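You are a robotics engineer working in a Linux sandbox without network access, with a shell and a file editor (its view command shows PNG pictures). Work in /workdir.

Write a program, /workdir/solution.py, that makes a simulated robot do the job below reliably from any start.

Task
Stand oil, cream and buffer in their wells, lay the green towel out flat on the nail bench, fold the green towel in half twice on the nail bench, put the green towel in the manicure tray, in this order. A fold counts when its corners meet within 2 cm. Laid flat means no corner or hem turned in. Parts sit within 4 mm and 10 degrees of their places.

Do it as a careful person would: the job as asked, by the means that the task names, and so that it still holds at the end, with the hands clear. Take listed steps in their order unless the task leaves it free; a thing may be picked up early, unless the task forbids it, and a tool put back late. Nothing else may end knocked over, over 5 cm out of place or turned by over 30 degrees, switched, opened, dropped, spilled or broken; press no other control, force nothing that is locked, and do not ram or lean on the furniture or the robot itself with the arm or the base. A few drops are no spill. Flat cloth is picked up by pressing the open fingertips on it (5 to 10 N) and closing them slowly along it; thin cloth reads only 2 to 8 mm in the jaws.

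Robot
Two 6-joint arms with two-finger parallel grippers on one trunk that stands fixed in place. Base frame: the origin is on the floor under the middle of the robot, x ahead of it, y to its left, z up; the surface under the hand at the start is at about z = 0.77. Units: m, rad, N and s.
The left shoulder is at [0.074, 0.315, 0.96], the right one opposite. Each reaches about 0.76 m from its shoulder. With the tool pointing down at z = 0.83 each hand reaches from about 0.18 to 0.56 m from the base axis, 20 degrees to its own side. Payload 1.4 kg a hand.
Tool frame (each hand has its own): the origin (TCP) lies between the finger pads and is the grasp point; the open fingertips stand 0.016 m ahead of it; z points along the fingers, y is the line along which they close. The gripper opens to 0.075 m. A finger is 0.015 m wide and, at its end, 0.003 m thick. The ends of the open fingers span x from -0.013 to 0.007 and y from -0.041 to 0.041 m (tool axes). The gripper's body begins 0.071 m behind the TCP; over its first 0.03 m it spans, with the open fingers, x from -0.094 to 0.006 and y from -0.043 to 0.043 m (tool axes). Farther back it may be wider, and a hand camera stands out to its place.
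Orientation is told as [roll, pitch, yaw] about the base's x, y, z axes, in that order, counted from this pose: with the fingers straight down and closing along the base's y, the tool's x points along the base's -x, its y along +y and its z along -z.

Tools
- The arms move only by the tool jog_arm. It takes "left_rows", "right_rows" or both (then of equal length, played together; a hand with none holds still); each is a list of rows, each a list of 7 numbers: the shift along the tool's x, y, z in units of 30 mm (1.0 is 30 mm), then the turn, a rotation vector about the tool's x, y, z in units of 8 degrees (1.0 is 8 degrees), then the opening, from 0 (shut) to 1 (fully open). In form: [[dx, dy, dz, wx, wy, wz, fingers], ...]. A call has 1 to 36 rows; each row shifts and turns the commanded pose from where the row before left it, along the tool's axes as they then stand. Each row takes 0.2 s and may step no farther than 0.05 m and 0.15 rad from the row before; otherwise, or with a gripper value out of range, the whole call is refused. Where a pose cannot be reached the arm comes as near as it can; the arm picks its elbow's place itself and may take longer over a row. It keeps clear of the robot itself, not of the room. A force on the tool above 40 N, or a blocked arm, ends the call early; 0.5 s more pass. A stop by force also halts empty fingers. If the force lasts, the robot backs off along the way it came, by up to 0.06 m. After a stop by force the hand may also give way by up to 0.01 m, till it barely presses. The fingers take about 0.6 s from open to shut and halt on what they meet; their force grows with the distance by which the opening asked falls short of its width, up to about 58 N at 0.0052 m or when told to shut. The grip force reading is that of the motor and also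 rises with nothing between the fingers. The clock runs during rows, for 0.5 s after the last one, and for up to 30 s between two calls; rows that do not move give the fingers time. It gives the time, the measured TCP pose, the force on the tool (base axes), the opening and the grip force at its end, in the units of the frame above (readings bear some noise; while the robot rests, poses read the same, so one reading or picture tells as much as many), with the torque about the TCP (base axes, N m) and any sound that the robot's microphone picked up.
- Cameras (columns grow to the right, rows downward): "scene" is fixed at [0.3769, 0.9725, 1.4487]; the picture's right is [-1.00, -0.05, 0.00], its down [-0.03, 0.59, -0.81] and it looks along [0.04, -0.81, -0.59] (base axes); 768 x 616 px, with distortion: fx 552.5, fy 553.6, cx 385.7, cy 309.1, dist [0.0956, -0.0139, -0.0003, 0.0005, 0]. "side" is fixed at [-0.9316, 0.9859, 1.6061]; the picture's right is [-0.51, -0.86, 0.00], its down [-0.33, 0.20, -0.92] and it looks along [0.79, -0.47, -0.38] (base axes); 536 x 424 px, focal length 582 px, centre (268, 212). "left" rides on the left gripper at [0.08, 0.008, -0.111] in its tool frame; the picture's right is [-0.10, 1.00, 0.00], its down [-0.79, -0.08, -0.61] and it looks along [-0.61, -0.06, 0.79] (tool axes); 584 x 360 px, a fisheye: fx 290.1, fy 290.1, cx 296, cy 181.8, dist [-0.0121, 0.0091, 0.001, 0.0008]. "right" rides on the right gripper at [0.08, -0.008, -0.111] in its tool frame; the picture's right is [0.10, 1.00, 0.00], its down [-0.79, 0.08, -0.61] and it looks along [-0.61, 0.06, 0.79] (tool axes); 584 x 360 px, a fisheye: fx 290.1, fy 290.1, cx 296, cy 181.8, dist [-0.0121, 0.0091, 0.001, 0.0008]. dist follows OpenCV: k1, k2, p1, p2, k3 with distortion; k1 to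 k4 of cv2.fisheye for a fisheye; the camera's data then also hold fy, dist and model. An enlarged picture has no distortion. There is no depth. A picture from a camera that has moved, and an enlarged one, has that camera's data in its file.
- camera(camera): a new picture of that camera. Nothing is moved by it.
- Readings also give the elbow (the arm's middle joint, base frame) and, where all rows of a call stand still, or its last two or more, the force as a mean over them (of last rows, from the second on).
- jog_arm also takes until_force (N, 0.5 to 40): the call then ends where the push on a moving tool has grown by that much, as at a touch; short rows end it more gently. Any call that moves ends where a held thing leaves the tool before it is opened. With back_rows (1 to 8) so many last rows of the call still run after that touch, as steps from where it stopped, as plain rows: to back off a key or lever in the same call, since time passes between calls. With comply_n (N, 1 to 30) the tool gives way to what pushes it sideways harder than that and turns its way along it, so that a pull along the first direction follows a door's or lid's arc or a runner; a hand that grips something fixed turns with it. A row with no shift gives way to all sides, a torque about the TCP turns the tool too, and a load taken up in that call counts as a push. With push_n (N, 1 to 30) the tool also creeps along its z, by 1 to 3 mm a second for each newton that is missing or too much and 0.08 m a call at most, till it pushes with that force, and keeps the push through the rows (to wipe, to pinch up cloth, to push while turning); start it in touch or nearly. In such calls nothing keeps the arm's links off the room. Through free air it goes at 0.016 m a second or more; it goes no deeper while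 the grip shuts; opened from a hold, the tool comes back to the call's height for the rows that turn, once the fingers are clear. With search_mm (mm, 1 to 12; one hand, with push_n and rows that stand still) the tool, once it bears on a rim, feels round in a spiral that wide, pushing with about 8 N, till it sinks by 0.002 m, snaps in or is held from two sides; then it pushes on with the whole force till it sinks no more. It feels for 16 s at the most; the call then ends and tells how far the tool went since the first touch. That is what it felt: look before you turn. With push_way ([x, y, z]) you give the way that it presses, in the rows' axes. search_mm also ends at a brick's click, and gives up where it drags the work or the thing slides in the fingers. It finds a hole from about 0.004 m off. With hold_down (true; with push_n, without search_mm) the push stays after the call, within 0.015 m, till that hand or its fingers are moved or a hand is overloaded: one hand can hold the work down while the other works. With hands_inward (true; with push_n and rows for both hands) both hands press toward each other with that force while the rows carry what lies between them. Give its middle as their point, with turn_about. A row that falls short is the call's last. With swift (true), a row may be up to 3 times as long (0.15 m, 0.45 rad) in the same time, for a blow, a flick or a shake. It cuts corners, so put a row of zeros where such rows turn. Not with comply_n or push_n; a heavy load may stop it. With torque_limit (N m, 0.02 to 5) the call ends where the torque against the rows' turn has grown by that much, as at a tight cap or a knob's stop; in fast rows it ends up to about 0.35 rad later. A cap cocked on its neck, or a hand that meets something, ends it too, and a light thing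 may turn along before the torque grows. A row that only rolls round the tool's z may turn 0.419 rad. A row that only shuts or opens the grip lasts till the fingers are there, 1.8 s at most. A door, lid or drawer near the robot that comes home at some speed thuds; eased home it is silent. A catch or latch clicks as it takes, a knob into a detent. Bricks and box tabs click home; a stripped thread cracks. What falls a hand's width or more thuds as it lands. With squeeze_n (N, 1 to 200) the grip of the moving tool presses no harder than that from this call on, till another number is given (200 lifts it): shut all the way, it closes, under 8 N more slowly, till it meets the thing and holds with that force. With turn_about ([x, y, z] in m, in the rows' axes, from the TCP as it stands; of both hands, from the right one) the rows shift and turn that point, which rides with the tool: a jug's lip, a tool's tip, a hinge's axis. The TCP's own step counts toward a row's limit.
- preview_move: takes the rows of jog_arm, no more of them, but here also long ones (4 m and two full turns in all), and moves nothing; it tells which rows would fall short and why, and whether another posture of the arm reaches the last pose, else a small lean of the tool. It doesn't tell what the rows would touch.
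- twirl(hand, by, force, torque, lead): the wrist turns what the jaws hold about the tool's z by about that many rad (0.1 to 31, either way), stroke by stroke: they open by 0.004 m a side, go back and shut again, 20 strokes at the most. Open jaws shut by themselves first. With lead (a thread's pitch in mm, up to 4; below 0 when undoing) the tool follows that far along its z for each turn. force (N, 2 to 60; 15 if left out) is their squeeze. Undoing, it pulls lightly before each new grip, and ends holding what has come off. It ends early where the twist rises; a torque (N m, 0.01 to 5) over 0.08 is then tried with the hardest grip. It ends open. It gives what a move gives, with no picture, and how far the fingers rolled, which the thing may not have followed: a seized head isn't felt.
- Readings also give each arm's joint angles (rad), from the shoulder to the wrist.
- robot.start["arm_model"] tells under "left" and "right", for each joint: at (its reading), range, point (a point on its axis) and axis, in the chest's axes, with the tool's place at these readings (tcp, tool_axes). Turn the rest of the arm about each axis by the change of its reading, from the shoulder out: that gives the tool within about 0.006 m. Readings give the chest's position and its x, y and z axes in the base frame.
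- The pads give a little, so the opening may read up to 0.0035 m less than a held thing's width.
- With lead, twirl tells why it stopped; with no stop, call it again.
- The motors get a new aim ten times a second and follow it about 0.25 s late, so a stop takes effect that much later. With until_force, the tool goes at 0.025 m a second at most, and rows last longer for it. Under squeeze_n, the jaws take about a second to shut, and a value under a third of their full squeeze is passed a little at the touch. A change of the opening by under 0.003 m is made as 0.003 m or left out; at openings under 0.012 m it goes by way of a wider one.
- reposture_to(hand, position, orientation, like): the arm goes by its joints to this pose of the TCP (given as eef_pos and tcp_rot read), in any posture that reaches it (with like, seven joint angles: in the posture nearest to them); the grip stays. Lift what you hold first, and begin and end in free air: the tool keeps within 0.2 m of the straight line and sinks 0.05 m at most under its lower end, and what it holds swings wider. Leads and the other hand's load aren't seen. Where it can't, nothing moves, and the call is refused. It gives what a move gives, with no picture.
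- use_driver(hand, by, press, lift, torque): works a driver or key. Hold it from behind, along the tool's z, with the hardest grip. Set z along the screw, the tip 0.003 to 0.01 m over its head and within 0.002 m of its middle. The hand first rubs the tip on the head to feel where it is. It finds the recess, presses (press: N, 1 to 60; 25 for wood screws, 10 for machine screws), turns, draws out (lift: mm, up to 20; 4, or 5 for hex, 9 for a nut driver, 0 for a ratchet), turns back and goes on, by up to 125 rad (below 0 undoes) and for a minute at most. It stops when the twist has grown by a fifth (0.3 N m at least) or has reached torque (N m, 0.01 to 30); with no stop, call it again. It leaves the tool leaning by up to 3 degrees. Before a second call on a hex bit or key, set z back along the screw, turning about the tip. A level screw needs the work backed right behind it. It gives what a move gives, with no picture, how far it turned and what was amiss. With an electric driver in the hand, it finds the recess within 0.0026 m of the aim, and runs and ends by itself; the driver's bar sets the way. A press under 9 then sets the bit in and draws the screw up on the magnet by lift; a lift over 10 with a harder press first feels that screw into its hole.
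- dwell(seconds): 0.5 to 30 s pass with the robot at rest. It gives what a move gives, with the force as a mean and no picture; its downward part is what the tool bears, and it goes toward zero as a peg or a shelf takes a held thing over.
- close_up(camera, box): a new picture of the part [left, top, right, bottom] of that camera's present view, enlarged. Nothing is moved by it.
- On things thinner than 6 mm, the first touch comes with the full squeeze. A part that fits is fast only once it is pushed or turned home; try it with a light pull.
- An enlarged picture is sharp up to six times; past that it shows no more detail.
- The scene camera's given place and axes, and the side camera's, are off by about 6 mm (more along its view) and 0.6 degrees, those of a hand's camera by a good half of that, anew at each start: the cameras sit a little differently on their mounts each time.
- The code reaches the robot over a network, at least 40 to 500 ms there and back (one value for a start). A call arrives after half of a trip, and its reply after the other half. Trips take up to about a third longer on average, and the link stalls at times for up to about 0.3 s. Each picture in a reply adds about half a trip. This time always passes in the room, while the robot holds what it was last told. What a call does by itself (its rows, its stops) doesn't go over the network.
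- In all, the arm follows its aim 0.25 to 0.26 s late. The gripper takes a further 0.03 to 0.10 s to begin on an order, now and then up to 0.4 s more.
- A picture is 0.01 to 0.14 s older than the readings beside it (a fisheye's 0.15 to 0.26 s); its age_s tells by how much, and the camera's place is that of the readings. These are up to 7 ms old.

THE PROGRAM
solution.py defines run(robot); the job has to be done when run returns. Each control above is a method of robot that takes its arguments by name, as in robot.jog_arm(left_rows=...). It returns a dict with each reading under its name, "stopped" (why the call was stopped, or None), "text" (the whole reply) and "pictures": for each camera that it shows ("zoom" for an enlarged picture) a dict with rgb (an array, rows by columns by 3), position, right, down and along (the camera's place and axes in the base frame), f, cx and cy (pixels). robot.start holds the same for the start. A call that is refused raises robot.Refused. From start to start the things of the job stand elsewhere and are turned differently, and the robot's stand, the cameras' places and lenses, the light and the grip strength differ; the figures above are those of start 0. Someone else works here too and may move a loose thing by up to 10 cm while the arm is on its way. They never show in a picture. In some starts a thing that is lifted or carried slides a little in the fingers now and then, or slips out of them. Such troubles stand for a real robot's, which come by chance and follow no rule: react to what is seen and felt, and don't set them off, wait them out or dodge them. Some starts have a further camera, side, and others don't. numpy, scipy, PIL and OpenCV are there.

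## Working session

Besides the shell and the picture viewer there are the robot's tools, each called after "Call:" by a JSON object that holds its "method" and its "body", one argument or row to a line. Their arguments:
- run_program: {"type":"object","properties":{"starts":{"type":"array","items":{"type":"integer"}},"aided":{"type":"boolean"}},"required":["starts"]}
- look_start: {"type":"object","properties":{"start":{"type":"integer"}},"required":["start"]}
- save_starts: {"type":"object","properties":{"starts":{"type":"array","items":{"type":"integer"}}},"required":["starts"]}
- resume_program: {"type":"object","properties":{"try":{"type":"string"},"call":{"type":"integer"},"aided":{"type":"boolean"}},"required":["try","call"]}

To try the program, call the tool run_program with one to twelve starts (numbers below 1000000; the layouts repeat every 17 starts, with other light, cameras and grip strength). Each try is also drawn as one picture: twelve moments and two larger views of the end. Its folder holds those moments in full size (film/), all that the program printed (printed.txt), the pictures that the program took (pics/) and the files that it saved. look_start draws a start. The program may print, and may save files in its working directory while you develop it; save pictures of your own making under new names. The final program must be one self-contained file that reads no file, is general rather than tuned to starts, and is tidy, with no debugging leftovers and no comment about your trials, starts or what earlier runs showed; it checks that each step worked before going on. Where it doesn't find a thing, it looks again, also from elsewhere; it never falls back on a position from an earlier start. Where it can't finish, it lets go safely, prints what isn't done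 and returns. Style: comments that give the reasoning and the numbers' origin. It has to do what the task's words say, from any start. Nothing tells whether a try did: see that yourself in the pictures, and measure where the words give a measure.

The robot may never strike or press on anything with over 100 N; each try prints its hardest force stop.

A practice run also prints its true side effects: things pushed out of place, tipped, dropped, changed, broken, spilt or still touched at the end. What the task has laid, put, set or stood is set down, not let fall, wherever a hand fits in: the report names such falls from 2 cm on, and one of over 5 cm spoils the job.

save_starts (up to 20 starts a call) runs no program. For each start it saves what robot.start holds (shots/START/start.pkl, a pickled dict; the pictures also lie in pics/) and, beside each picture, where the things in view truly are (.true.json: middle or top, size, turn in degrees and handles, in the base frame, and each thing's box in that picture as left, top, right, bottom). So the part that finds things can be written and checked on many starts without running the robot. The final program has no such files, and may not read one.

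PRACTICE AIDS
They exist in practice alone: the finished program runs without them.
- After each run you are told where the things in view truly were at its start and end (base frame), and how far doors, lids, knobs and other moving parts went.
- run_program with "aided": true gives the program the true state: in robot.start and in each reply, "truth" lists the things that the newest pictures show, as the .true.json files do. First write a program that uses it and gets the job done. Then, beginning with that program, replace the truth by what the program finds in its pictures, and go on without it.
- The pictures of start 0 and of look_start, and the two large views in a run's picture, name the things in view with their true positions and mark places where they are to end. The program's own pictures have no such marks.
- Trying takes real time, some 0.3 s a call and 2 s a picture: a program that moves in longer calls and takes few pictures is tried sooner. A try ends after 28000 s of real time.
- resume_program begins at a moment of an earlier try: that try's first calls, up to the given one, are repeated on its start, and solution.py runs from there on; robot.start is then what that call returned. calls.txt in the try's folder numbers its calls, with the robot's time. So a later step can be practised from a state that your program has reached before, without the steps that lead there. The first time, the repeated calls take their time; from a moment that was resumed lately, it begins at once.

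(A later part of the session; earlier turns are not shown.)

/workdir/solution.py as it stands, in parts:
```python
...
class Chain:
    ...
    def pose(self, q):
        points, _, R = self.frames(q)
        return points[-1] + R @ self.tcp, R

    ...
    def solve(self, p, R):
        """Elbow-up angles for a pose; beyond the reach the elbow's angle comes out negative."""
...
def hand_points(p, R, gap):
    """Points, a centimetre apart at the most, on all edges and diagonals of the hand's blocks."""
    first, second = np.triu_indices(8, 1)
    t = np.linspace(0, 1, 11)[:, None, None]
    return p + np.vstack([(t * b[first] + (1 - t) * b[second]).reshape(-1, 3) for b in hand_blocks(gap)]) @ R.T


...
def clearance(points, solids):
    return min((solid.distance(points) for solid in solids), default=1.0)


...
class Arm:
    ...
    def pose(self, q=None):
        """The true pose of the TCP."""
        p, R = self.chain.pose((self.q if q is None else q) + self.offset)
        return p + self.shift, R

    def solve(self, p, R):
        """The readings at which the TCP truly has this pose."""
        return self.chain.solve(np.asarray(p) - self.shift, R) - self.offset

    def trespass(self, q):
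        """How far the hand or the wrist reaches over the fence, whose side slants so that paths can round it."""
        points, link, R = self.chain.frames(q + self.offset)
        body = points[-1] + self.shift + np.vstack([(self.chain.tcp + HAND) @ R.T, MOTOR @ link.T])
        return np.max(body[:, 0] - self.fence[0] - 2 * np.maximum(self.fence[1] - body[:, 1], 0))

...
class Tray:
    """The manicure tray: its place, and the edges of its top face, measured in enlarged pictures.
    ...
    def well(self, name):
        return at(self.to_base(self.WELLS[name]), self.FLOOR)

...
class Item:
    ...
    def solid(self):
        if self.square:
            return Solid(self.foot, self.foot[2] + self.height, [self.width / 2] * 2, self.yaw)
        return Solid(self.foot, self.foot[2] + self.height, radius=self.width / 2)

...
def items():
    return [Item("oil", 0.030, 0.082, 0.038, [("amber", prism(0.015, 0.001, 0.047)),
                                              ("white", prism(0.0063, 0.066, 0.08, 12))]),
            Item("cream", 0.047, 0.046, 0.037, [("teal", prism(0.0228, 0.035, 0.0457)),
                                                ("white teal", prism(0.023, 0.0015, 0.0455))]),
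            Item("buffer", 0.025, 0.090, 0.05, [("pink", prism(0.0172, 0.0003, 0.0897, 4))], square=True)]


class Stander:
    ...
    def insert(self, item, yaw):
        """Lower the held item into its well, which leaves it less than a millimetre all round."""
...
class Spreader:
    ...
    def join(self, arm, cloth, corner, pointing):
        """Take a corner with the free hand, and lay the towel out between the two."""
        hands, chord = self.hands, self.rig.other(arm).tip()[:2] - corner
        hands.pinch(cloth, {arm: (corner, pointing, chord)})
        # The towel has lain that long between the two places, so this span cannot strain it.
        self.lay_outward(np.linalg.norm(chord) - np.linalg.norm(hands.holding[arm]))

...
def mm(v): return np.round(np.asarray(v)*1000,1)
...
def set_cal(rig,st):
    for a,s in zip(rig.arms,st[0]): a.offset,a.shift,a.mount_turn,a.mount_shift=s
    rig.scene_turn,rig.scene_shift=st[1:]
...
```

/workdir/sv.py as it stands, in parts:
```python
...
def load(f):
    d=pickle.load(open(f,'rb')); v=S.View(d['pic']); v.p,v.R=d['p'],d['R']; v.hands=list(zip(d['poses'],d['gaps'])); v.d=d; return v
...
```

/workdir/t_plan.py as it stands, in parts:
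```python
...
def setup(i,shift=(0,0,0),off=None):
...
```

View /workdir/v/a.png

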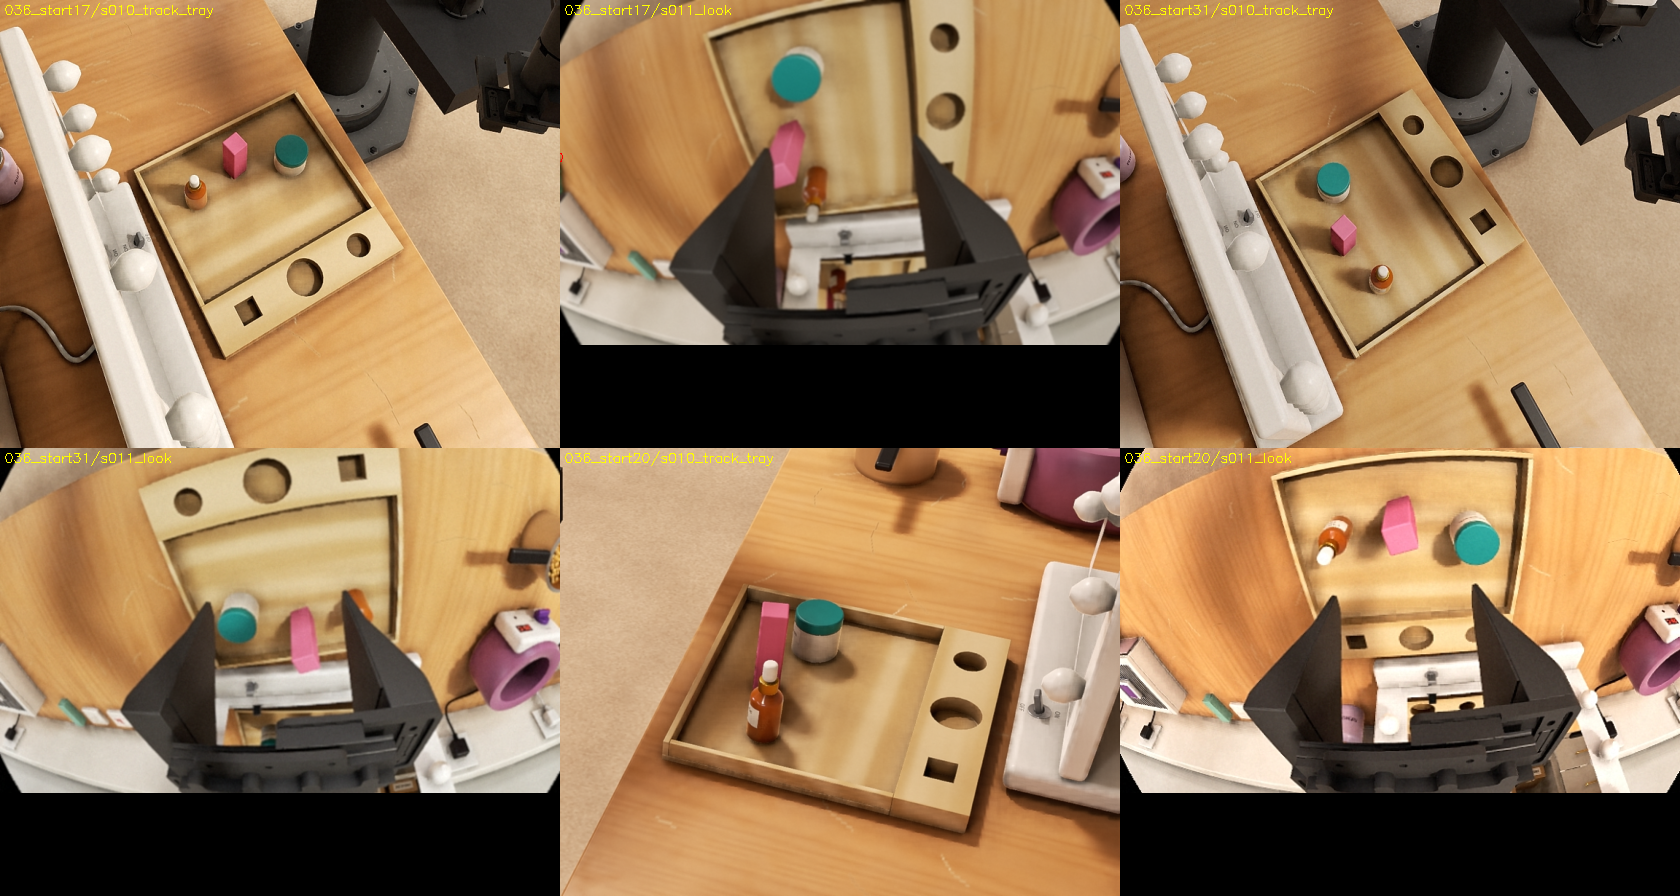

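```bash
cd /workdir && cat > /tmp/t1.py <<'E'
import glob,pickle,os,numpy as np,sys
sys.path.insert(0,'/workdir')
import solution as S, t_plan as T
fs=sorted(glob.glob('/workdir/cache/c_*.pkl'),key=os.path.getmtime)
for f in fs:
    st,tp,ty,bd,fence=pickle.load(open(f,'rb'))
    print(os.path.basename(f)[2:-4],np.round(tp[:2],3),round(np.degrees(ty)),'L',np.round(np.degrees(st[0][0][0]),1),S.mm(st[0][0][1]),'fence',np.round(fence-tp[:2],3))
for i,x in ((20,0.519),(10,0.561)):
  for f in fs[-6:]:
    st,tp,ty,bd,fence=pickle.load(open(f,'rb'))
    if abs(tp[0]-x)<0.021:
        s=T.setup(i); S.set_cal(s.rig,st); d=tp-s.tray.p; s.tray=S.Tray(tp[:2],ty); s.arm.fence=fence
        for it in s.items: it.foot=it.foot+d
        it=s.items[0]; arm=s.arm; others=[o.solid() for o in s.items[1:]]; print(i,'d',S.mm(d))
        for lean in range(20,61,5):
            row=[]
            for foot in (it.foot,s.tray.well('oil')):
                r=''
                for yaw in range(-70,71,10):
                    poses=[s.pose(it,foot,np.radians(yaw),np.radians(lean),b) for b in (0,0.03,0.09)]
                    room=min(arm.room(*p) for p in poses); tr=max(arm.trespass(arm.solve(*p)) for p in poses)
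                    r+='%4s'%('F%d'%(tr*1000) if tr>-0.004 else 'J' if room<0.02 else '%d'%(1000*min(0.099,min(S.clearance(S.hand_points(*p,it.width+s.SPARE),others) for p in poses))))
                row.append(r)
            print(lean,' |'.join(row))
E
python3 /tmp/t1.py
```

```text
0.3769_0.9725_1.4487 [0.468 0.44 ] 3 L [-0.3  0.3  0.5  1.2 -0.5  0.9] [ 4.  -0.2 -2.2] fence [ 0.158 -0.122]
0.4897_0.8641_1.4704 [0.466 0.369] 91 L [-0.1  0.1  0.3  1.2 -3.3 -0.7] [ 0.7 -1.9 -1.7] fence [ 0.162 -0.2  ]
0.7027_-0.5182_1.7593 [0.564 0.283] 271 L [0.  0.3 0.2 0.9 0.6 2.5] [5.2 2.2 2.6] fence [ 0.158 -0.066]
0.5947_-0.8622_1.4219 [0.515 0.251] 270 L [-0.1  0.3 -0.2 -0.6 -1.5 -3.6] [-7.6  1.7  1. ] fence [ 0.155 -0.078]
0.5924_-0.4829_1.7253 [0.517 0.396] 270 L [-0.2  0.3  0.3  1.2 -0.4  3.7] [ 4.1 -1.1  0.1] fence [ 0.155 -0.074]
0.7184_-0.6467_1.5266 [0.475 0.391] 270 L [-0.2  0.1  0.1 -0.2 -0.2  0.4] [ 5.5 -1.7 -0.5] fence [ 0.163 -0.08 ]
0.6834_-0.6821_1.5633 [0.418 0.245] 270 L [-0.1  0.2 -0.1 -0.1 -1.1  1.1] [-2.  -3.3  1.1] fence [ 0.172 -0.08 ]
0.5392_-0.6199_1.6832 [0.464 0.346] 88 L [-0.2  0.1 -0.3 -1.  -1.4 -1.5] [-4.3  1.9  1.8] fence [ 0.154 -0.128]
0.6128_-0.7682_1.5601 [0.517 0.246] 269 L [-0.1  0.3 -0.5 -0.7 -1.4 -3.3] [-10.4  -1.7   2.4] fence [ 0.143 -0.078]
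0.5411_-0.5419_1.7092 [0.464 0.344] 270 L [-0.2  0.  -0.2  0.3  0.  -0.6] [-4.4  1.7  2.2] fence [ 0.154 -0.08 ]
0.6451_0.7104_1.7200 [0.47 0.44] 3 L [-0.1  0.4  0.3  1.6 -0.5  0.9] [ 6.7 -1.8 -0.2] fence [ 0.166 -0.128]
0.4814_-0.6587_1.6684 [0.559 0.283] 271 L [0.2 0.5 0.5 0.6 0.8 2.6] [2.8 2.  0.7] fence [ 0.143 -0.064]
0.6436_0.6061_1.7699 [0.468 0.39 ] 96 L [-0.1 -0.3 -0.2 -0.9 -1.6 -0.7] [-4.8 -0.7  1.8] fence [ 0.154 -0.174]
0.5738_-0.8063_1.4485 [0.417 0.242] 270 L [-0.1  0.2  0.1 -0.5 -1.2  0.8] [-1.9 -3.8 -0.4] fence [ 0.169 -0.078]
20 d [-2.2 -1.7  0. ]
20   18  18  15  12  11   6   2   2   4   8   5   0   0   0   5 | F29 F36 F42 F47 F51 F53 F55 F56 F55 F54 F53 F50 F46 F40 F34
25   17  15  10   9   6   2   1   1   5  10   4   0   0   1   8 | F31 F41 F48 F53 F51 F48 F46 F46 F46 F47 F49 F52 F51 F45 F37
30   14  11   6   6   3   0   0   1   6   9   5   2   2   5  12 | F33 F44 F49 F43 F38 F34 F31 F30 F30 F32 F35 F40 F46 F50 F42
35    9   6   2   2   0   0   0   1   8   9   6   5   5   9  17 | F34 F46 F40 F32 F25 F20 F16 F14 F14 F17 F23 F29 F37 F46 F45
40    5   2   0   0   0   0   0   3   9   9   7   7   8  14  22 | F34 F42 F32 F23 F16  F7  F0 F-2 F-1  F7 F16 F23 F28 F40 F48
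45    0   0   0   0   0   0   0   4   9  10   9  10  12  19  25 | F33 F36 F23 F16  F8 F-1   0  -1  -1 F-1  F8 F16 F23 F34 F47
50    0   0   0   0   0   0   0   6  12  11  11  12  17  22   J | F32 F30 F17 F10  F1 F-3  -1 -11 -11 F-3  F1 F10 F17 F27 F43
55    0   0   0   0   0   0   0   6  12  11  12  15  20  23   J | F31 F24 F12  F5  F1 F-3  -1 -17 -16 F-3  F1  F5 F12 F21 F40
60    0   0   0   0   0   0   1   7  12  12  14  18  21  23   J | F29 F19  F7  F4  F0  22  -1 -22 -22  -3  F0  F4  F7 F15 F37
10 d [-1.8  2.2  0. ]
20   18  18  15  12  12   6   2   2   3   8   6   1   0   0   3 |   J   J  F1  F8 F13 F17 F20 F21 F22 F21 F19 F16 F11  F5 F-2
25   17  15  10   9   7   2   0   1   3   8   5   0   0   0   6 |   J F-1  F8 F16 F22 F27 F29 F31 F32 F31 F29 F26 F21 F14  F5
30   14  11   6   6   3   0   0   0   5   9   6   2   2   3  10 |   J  F2 F14 F23 F29 F33 F31 F29 F30 F31 F35 F34 F29 F22 F11
35   10   6   2   2   1   0   0   0   7   9   5   4   5   7  15 |   J  F5 F18 F27 F24 F19 F15 F13 F13 F16 F21 F27 F35 F28 F17
40    5   2   0   0   0   0   0   2   7  10   7   6   8  12  20 |   J  F7 F21 F20 F13  F4  F0 F-2 F-2  F4 F13 F20 F26 F32 F21
45    0   0   0   0   0   0   0   2   9  10   8   9  11  17  23 |   J  F8 F22 F14  F6 F-3   2  -1  -1 F-3  F6 F14 F20 F29 F26
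50    0   0   0   0   0   0   0   5  11  10  10  11  15  20  24 |   J  F9 F15  F7 F-1  26   2 -12 -10  -7 F-1  F7 F15 F22 F31
55    0   0   0   0   0   0   0   4  11  11  11  14  18  22   J |   J F10  F9  F2 F-1  26   2 -19 -17  -7 F-1  F2  F9 F16 F35
60    0   0   0   0   0   0   0   5  11  11  13  17  21  22   J |   J F11  F5  F2 F-1  26   2 -22 -20  -7 F-1  F2  F5 F12 F33
```

```bash
cd /workdir && for d in runs/*; do n=$(ls $d | grep -c track_tray); [ $n -gt 0 ] && echo -n "$d:$n "; done; echo; cat t_oil.py | head -40; cat tools.py | head -60; grep -l "survey \[" runs/*/log.txt | tr '\n' ' '
```

```text
runs/012_start0:6 runs/012_start1:10 runs/012_start10:10 runs/012_start2:7 runs/013_start0:5 runs/013_start1:6 runs/013_start10:4 runs/013_start2:5 runs/015_start0:4 runs/015_start1:4 runs/015_start10:4 runs/015_start12:4 runs/015_start2:4 runs/015_start3:8 runs/023_start12:6 runs/036_start17:3 runs/036_start20:6 runs/036_start22:4 runs/036_start31:3 runs/036_start32:6 runs/036_start44:7 
from t_sight import *
ims=[]
for n in (0,1,2,10):
    d=loadg(sorted(glob.glob(f'runs/013_start{n}/g*_oil.pkl'))[0]); cs=[S.search_camera(v,d['T'],0.01 if k==0 else 0.004,0.003)[0] for k,v in enumerate(d['V'])]
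    ax=S.rot_z(S.heading(d['axes'][:,0]))
    p,R,sh=d['it'].fit(d['V'],d['foot'],ax,loose=True)
    for v in d['V']:
        ims.append(tile(d,v,p,R,380))
        t=S.tint(v,'amber'); v2=S.copy.copy(v); v2.rgb=np.dstack([np.clip(np.nan_to_num(t)*200+128,0,255)]*3).astype(np.uint8); ims.append(tile(d,v2,p,R,380))
save(grid(ims,4),'a.png')
import json, pickle, numpy as np, cv2, glob, os
from PIL import Image
def loadpic(path):
    d=json.load(open(path[:-4]+'.json'))
    d={k:(np.array(v) if isinstance(v,list) else v) for k,v in d.items()}
    d['rgb']=np.array(Image.open(path).convert('RGB'))
    return d
def start(i): return pickle.load(open(f'/workdir/shots/{i}/start.pkl','rb'))
def truth(i):
    t=json.load(open(f'/workdir/shots/{i}/pics/000_scene.true.json'))['things']
    return tdict(t)
def tdict(t):
    o={}
    for th in t:
        o[th['name']+('_top' if 'top' in th else '')]=th
    return o
def proj(p,X):
    X=np.asarray(X,float); sh=X.shape[:-1]; X=X.reshape(-1,3)
    R=np.array([p['right'],p['down'],p['along']]); c=(X-p['position'])@R.T
    m=p.get('model'); 
    if m=='fisheye':
        r=np.hypot(c[:,0],c[:,1]); th=np.arctan2(r,c[:,2]); k=p['dist']
        td=th*(1+k[0]*th**2+k[1]*th**4+k[2]*th**6+k[3]*th**8); x=c[:,0]/r*td; y=c[:,1]/r*td
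    else:
        x=c[:,0]/c[:,2]; y=c[:,1]/c[:,2]
        if m=='radial':
            k=p['dist']; r2=x*x+y*y; g=1+k[0]*r2+k[1]*r2**2+k[4]*r2**3
            x,y=x*g+2*k[2]*x*y+k[3]*(r2+2*x*x), y*g+k[2]*(r2+2*y*y)+2*k[3]*x*y
    return np.stack([p['f']*x+p['cx'],p.get('fy',p['f'])*y+p['cy']],-1).reshape(sh+(2,))
def rectify(p,x0,x1,y0,y1,z,res):
    # picture as seen from the robot: up = +x, left = +y
    xs=np.arange(x1,x0,-res); ys=np.arange(y1,y0,-res)
    X,Y=np.meshgrid(xs,ys,indexing='ij')
    uv=proj(p,np.stack([X,Y,np.full_like(X,z)],-1)).astype(np.float32)
    return cv2.remap(p['rgb'],uv[...,0],uv[...,1],cv2.INTER_LINEAR)
def save(im,name): Image.fromarray(im).save('/workdir/v/'+name)
def grid(ims,cols,size=None):
    if size: ims=[cv2.resize(i,size,interpolation=cv2.INTER_AREA) for i in ims]
    h=max(i.shape[0] for i in ims); w=max(i.shape[1] for i in ims)
    rows=(len(ims)+cols-1)//cols
    W=np.zeros((rows*h,cols*w,3),np.uint8)
    for k,i in enumerate(ims): W[(k//cols)*h:(k//cols)*h+i.shape[0],(k%cols)*w:(k%cols)*w+i.shape[1]]=i
    return W
runs/012_start0/log.txt runs/012_start1/log.txt runs/012_start10/log.txt runs/012_start2/log.txt runs/013_start0/log.txt runs/013_start1/log.txt runs/013_start10/log.txt runs/013_start2/log.txt runs/015_start0/log.txt runs/015_start1/log.txt runs/015_start10/log.txt runs/015_start12/log.txt runs/015_start2/log.txt runs/015_start3/log.txt runs/023_start12/log.txt runs/036_start17/log.txt runs/036_start20/log.txt runs/036_start22/log.txt runs/036_start31/log.txt runs/036_start32/log.txt runs/036_start44/log.txt 
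```

```bash
cd /workdir; ls; wc -l src/*; cat build.sh; cat src/a_head.py src/b_arm.py
```

```text
__pycache__
an1.py
an2.py
an3.py
an4.py
an5.py
an6.py
big.py
build.sh
cache
cyc.py
fake.py
fit1.pkl
iv.py
lg.py
pics
runs
rv.py
sh2.py
shots
showsn.py
solution.py
src
start0
sv.py
t_feat.py
t_items.py
t_loc.py
t_oil.py
t_plan.py
t_reach.py
t_reach2.py
t_reach3.py
t_reach4.py
t_s2.py
t_shape.py
t_sight.py
t_tray.py
tools.py
tv.py
undef.py
v
    77 src/a_head.py
   225 src/b_arm.py
   186 src/c_rig.py
   115 src/d_view.py
   169 src/e_tray.py
   114 src/f_cal.py
    37 src/g_bench.py
   301 src/g_items.py
   164 src/h_cloth.py
   239 src/i_pinch.py
   161 src/j_spread.py
   251 src/k_fold.py
    39 src/m_main.py
    20 src/x_arm.py
   123 src/x_dev.py
    39 src/x_exp.py
    76 src/x_f1.py
    65 src/x_f2.py
    80 src/x_f3.py
    73 src/x_f4.py
    39 src/x_f5.py
    19 src/x_fr.py
    52 src/x_lib.py
     0 src/x_none.py
    12 src/x_p1.py
    38 src/x_pv.py
     4 src/x_run.py
    77 src/x_vis.py
  2795 total
#!/bin/bash
cd /workdir; cat src/[a-w]_*.py src/x_dev.py ${@:-src/x_run.py} > solution.py; python3 -m py_compile solution.py && date
"""Stand oil, cream and buffer in their wells; lay the green towel flat, fold it twice, put it in the tray."""
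import copy
import itertools

import cv2
import numpy as np
from scipy import ndimage
from scipy.optimize import least_squares
from scipy.spatial.transform import Rotation

BENCH_Z = 0.77      # the task's height of the bench; the calibration makes it exact
UP = np.array([0.0, 0.0, 1.0])
DOWN = np.diag([-1.0, 1.0, -1.0])   # the tool's axes at roll = pitch = yaw = 0
TIP = np.array([0.0, 0.0, 0.016])   # the fingertips, in the tool's axes
HANDS = ("left", "right")


class Trouble(Exception):
    """A step cannot be completed."""


class Lost(Trouble):
    """A thing is not where it should be, or no longer in the fingers: the step has to start afresh."""


def unit(v):
    v = np.asarray(v, float)
    return v / (np.linalg.norm(v, axis=-1, keepdims=True) + 1e-12)


def wrap(angle, period=2 * np.pi):
    return (angle + period / 2) % period - period / 2


def rot_x(a):
    c, s = np.cos(a), np.sin(a)
    return np.array([[1, 0, 0], [0, c, -s], [0, s, c]])


def rot_y(a):
    c, s = np.cos(a), np.sin(a)
    return np.array([[c, 0, s], [0, 1, 0], [-s, 0, c]])


def rot_z(a):
    c, s = np.cos(a), np.sin(a)
    return np.array([[c, -s, 0], [s, c, 0], [0, 0, 1]])


def rot_vec(w):
    return Rotation.from_rotvec(w).as_matrix()


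def vec_of(R):
    return Rotation.from_matrix(R).as_rotvec()


def aim(yaw=0.0, lean=0.0, roll=0.0):
    """Tool axes: rolled about the fingers' own line, leant away from the camera's side, then yawed."""
    return rot_z(yaw) @ rot_y(-lean) @ rot_z(roll) @ DOWN


def at(xy, z):
    return np.array([xy[0], xy[1], z], float)


def heading(v):
    return np.arctan2(v[1], v[0])


def way(angle):
    return np.array([np.cos(angle), np.sin(angle)])


def dist(a, b):
    return float(np.linalg.norm(np.asarray(a, float) - np.asarray(b, float)))


# ---------------------------------------------------------------------------------------------- arms

class Chain:
    """Closed-form kinematics of one arm, with its sizes taken from the robot's own arm model.

    The joints are a turret, three parallel pitch joints, a side tilt and a roll whose axis meets the tilt's.
    Angles count from: arm plane ahead, upper arm upright, each link in line with the one before it.
    """

    USED = [0, 1, 3, 4, 5, 6]   # the model lists a seventh joint that does not move

    def __init__(self, model, chest):
        point = np.array(model["point"])[self.USED] + chest
        axis = unit(np.array(model["axis"])[self.USED])
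        tcp, R = np.array(model["tcp"]) + chest, np.array(model["tool_axes"]).T
        wrist = point[5] + axis[5] * np.dot(point[4] - point[5], axis[5])
        self.base = at(point[0], point[1][2])
        self.ahead = dist(point[1][:2], point[0][:2])
        self.links = [dist(point[1], point[2]), dist(point[2], point[3]), dist(point[3], wrist)]
        self.tcp = R.T @ (tcp - wrist)
        q = self.solve(tcp, R)
        self.sign = np.sign(np.sum(self.jacobian(q)[3:].T * axis, axis=1))
        self.zero = q - self.sign * np.array(model["at"])[self.USED]
        self.low, self.high = np.sort(self.sign[:, None] * np.array(model["range"])[self.USED]
                                      + self.zero[:, None], axis=1).T

    def angles(self, readings):
        return self.sign * np.array(readings)[self.USED] + self.zero

    def frames(self, q):
        """The joints' points from the turret to the wrist, and the axes of the last link and of the tool."""
        turret = rot_z(q[0])
        points = [self.base, self.base + turret[:, 0] * self.ahead]
        for length, pitch in zip(self.links, np.cumsum(q[1:4])):
            link = turret @ rot_y(pitch)
            points.append(points[-1] + link[:, 2] * length)
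        return points, link, link @ rot_x(q[4]) @ rot_z(q[5])

    def pose(self, q):
        points, _, R = self.frames(q)
        return points[-1] + R @ self.tcp, R

    def jacobian(self, q):
        points, link, R = self.frames(q)
        axes = np.array([UP, link[:, 1], link[:, 1], link[:, 1], link[:, 0], R[:, 2]])
        levers = points[-1] + R @ self.tcp - np.array(points + points[-1:])
        return np.vstack([np.cross(axes, levers).T, axes.T])

    def solve(self, p, R):
        """Elbow-up angles for a pose; beyond the reach the elbow's angle comes out negative."""
        wrist = p - R @ self.tcp - self.base
        turret = heading(wrist)
        M = rot_z(-turret) @ R
        pitch = np.arctan2(M[0, 2], M[2, 2]) % (2 * np.pi)
        N = rot_y(-pitch) @ M
        a, b, c = self.links
        x = np.hypot(wrist[0], wrist[1]) - self.ahead - c * np.sin(pitch)
        z = wrist[2] - c * np.cos(pitch)
        cos_elbow = (x * x + z * z - a * a - b * b) / (2 * a * b)
        elbow = np.arccos(max(cos_elbow, -1.0)) if cos_elbow <= 1 else 1 - cos_elbow
        shoulder = np.arctan2(x, z) - np.arctan2(b * np.sin(elbow), a + b * np.cos(elbow))
        return np.array([turret, shoulder, elbow, wrap(pitch - shoulder - elbow),
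                         np.arctan2(-N[1, 2], N[2, 2]), np.arctan2(-N[0, 1], N[0, 0])])


def hand_blocks(gap):
    """Corners (tool axes) of convex blocks round each finger, the body, the wrist and the camera.

    Sizes are the task's, with the fingers' taper and the camera's box taken from pictures.
    """
    finger = np.array([[0.007, 0, 0.016], [-0.013, 0, 0.016], [0.007, 0.004, 0.016], [-0.013, 0.004, 0.016],
                       [0, 0, -0.071], [-0.085, 0, -0.071], [-0.005, 0.03, -0.06], [-0.08, 0.03, -0.06]])
    boxes = [((0.006, -0.094), (-0.046, 0.046), (-0.071, -0.101)), ((-0.008, -0.08), (-0.036, 0.036), (-0.101, -0.2)),
             ((0.07, 0.092), (-0.018, 0.018), (-0.101, -0.123)), ((0.0, 0.07), (-0.012, 0.012), (-0.11, -0.125))]
    return ([(finger + [0, gap / 2, 0]) * [1, side, 1] for side in (-1, 1)]
            + [np.array(list(itertools.product(*box))) for box in boxes])


def hand_points(p, R, gap):
    """Points, a centimetre apart at the most, on all edges and diagonals of the hand's blocks."""
    first, second = np.triu_indices(8, 1)
    t = np.linspace(0, 1, 11)[:, None, None]
    return p + np.vstack([(t * b[first] + (1 - t) * b[second]).reshape(-1, 3) for b in hand_blocks(gap)]) @ R.T


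class Solid:
    """An upright obstacle: a rectangle of these half sides, rounded out by a radius, up to a top."""

    def __init__(self, xy, top, half=(0.0, 0.0), yaw=0.0, radius=0.0):
        self.xy, self.top, self.half, self.R, self.radius = np.array(xy[:2]), top, half, rot_z(yaw)[:2, :2], radius

    def distance(self, points):
        beside = np.maximum(abs((points[:, :2] - self.xy) @ self.R) - self.half, 0)
        return np.maximum(np.hypot(*beside.T) - self.radius, points[:, 2] - self.top).min()


def clearance(points, solids):
    return min((solid.distance(points) for solid in solids), default=1.0)


HAND = np.vstack(hand_blocks(0.075))
# The wrist's motor, from the wrist's point and in the last link's axes, as measured in pictures of the arm.
MOTOR = np.array(list(itertools.product((-0.105, 0.035), (-0.036, 0.036), (-0.04, 0.04))))


class Arm:
    """One arm: what it reads, where it truly is, and what it was last told.

    The readings differ from the truth by an offset in each joint and a shift of the whole arm, both found by
    calibrate(). Friction makes each joint rest a little behind its command, on the side it came from.
    """

    PLAY = np.array([5, 17, 18, 14, 12, 11]) * 1e-3     # rad: measured lag of each joint behind its command
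    SAG = np.array([0, 2, -5, 2, 0, 0]) * 1e-3          # rad: the part of that lag that gravity gives
    MARGIN = np.array([0.1, 0.1, 0.1, 0.05, 0.1, 0.06])  # rad kept from the joints' ends, room for the lead
    STRAIGHT = 0.25                                     # rad: a straighter elbow is too near the singularity

    def __init__(self, name, start):
        self.name = name
        self.side = 1 if name == "left" else -1
        self.chain = Chain(start["arm_model"][name], np.array(start["chest position"]))
        self.offset, self.shift = np.zeros(6), np.zeros(3)
        self.mount_turn, self.mount_shift = np.zeros(3), np.zeros(3)
        self.fence = np.array([9.0, 9.0])   # the near right corner (x, y) of the ground that the mirror takes
        self.sides = np.zeros(6)            # the side of its play on which each joint's command lies
        self.read(start)
        self.command = self.q.copy()
        self.grip = min(self.gap / 0.075, 1.0)

    def read(self, reply):
        self.reading = (np.array(reply[self.name + "_eef_pos"]),
                        Rotation.from_euler("xyz", reply[self.name + "_tcp_rot"]).as_matrix() @ DOWN)
        self.q = self.chain.angles(reply[self.name + "_joint angles"])
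        p, R = self.chain.pose(self.q)
        # The pose is read with more digits than the angles, so it refines them.
        miss = np.r_[self.reading[0] - p, 0.2 * vec_of(self.reading[1] @ R.T)]
        J = self.chain.jacobian(self.q) * np.array([1, 1, 1, 0.2, 0.2, 0.2])[:, None]
        self.q = self.q + np.linalg.solve(J.T @ J + 0.002 * np.eye(6), J.T @ miss)
        self.gap = reply[self.name + "_opening"]
        self.force = np.array(reply[self.name + "_contact_force"])

    def pose(self, q=None):
        """The true pose of the TCP."""
        p, R = self.chain.pose((self.q if q is None else q) + self.offset)
        return p + self.shift, R

    def solve(self, p, R):
        """The readings at which the TCP truly has this pose."""
        return self.chain.solve(np.asarray(p) - self.shift, R) - self.offset

    def trespass(self, q):
        """How far the hand or the wrist reaches over the fence, whose side slants so that paths can round it."""
        points, link, R = self.chain.frames(q + self.offset)
        body = points[-1] + self.shift + np.vstack([(self.chain.tcp + HAND) @ R.T, MOTOR @ link.T])
        return np.max(body[:, 0] - self.fence[0] - 2 * np.maximum(self.fence[1] - body[:, 1], 0))

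    def room(self, p, R):
        """How far (rad) the pose keeps from the joints' limits and the fence; negative if it is not to be had."""
        q = self.solve(p, R)
        joints = min(np.min(q - self.chain.low - self.MARGIN), np.min(self.chain.high - self.MARGIN - q),
                     q[2] - self.STRAIGHT)
        return joints if joints < 0 else min(joints, -5 * self.trespass(q))

    def outward(self, p):
        """The heading from the turret to a point: the yaw at which the arm reaches farthest."""
        return heading(np.asarray(p)[:2] - self.chain.base[:2])

    def least_lean(self, p, yaw, least=0.0, most=1.6):
        """The smallest lean at which the tool reaches p with this yaw, or None."""
        for lean in np.arange(least, most + 1e-6, 0.025):
            if self.room(p, aim(yaw, lean)) > 0.02:
                return lean
        return None

    def tool_at(self, tip, yaw, least=0.0):
        """Axes that bring the fingertips to a place, as upright as may be; the yaw gives way if it must."""
        out = self.outward(tip)
        for share in (1, 0.8, 0.6, 0.4, 0.2, 0):
            for lean in np.arange(least, 1.6, 0.025):
                R = aim(out + share * wrap(yaw - out), lean)
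                # Leant far over, the camera hangs lower than the fingertips.
                if self.room(tip - R @ TIP, R) > 0.02 and tip[2] + (R @ [0.092, 0, -0.117])[2] > BENCH_Z + 0.012:
                    return R
        raise Lost("a place is out of the %s arm's reach" % self.name)

    def view_of(self, xy, yaw):
        """A pose from which the hand's camera sees a place on the bench from 0.3 m above it."""
        for lean, ahead in itertools.product(np.arange(0, 1.0, 0.05), (0.36, 0.2)):
            R = aim(yaw, lean)
            # Up to 0.55 rad ahead of the fingers' own line, nothing of the hand is in the camera's way.
            p = at(xy[:2] - way(yaw) * 0.3 * np.tan(lean + ahead), BENCH_Z + 0.3) - R @ [0.08, 0, -0.111]
            if self.room(p, R) > 0.02:
                return p, R
        raise Lost("the %s hand cannot look there" % self.name)

    def yaw(self):
        return heading(self.pose()[1][:, 1]) - np.pi / 2

    def lean(self):
        return np.arccos(np.clip(-self.pose()[1][2, 2], -1, 1))

    def tip(self):
        p, R = self.pose()
        return p + R @ TIP

    def lead(self, path):
        """Commands for a path of angles: each joint is told to run ahead by its play, the way it moves."""
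        ahead = np.clip(self.command - self.q - self.SAG, -1.4 * self.PLAY, 1.4 * self.PLAY)
        before, commands = self.q, []
        for q in path:
            step = q - before
            goal = np.sign(step) * np.maximum(0.85 * self.PLAY, np.sign(step) * ahead)
            ahead = ahead + np.clip(goal - ahead, -8 * abs(step), 8 * abs(step))
            commands.append(self.limited(q + ahead + self.SAG))
            before = q
        return commands

    def limited(self, q):
        return np.clip(q, np.maximum(self.chain.low + 0.015, [-9, -9, 0.12, -9, -9, -9]), self.chain.high - 0.015)

    def row(self, q0, q1, grip):
        (p0, R0), (p1, R1) = self.chain.pose(q0), self.chain.pose(q1)
        return [*(R0.T @ (p1 - p0) / 0.03).tolist(), *(np.degrees(vec_of(R0.T @ R1)) / 8).tolist(), float(grip)]
```

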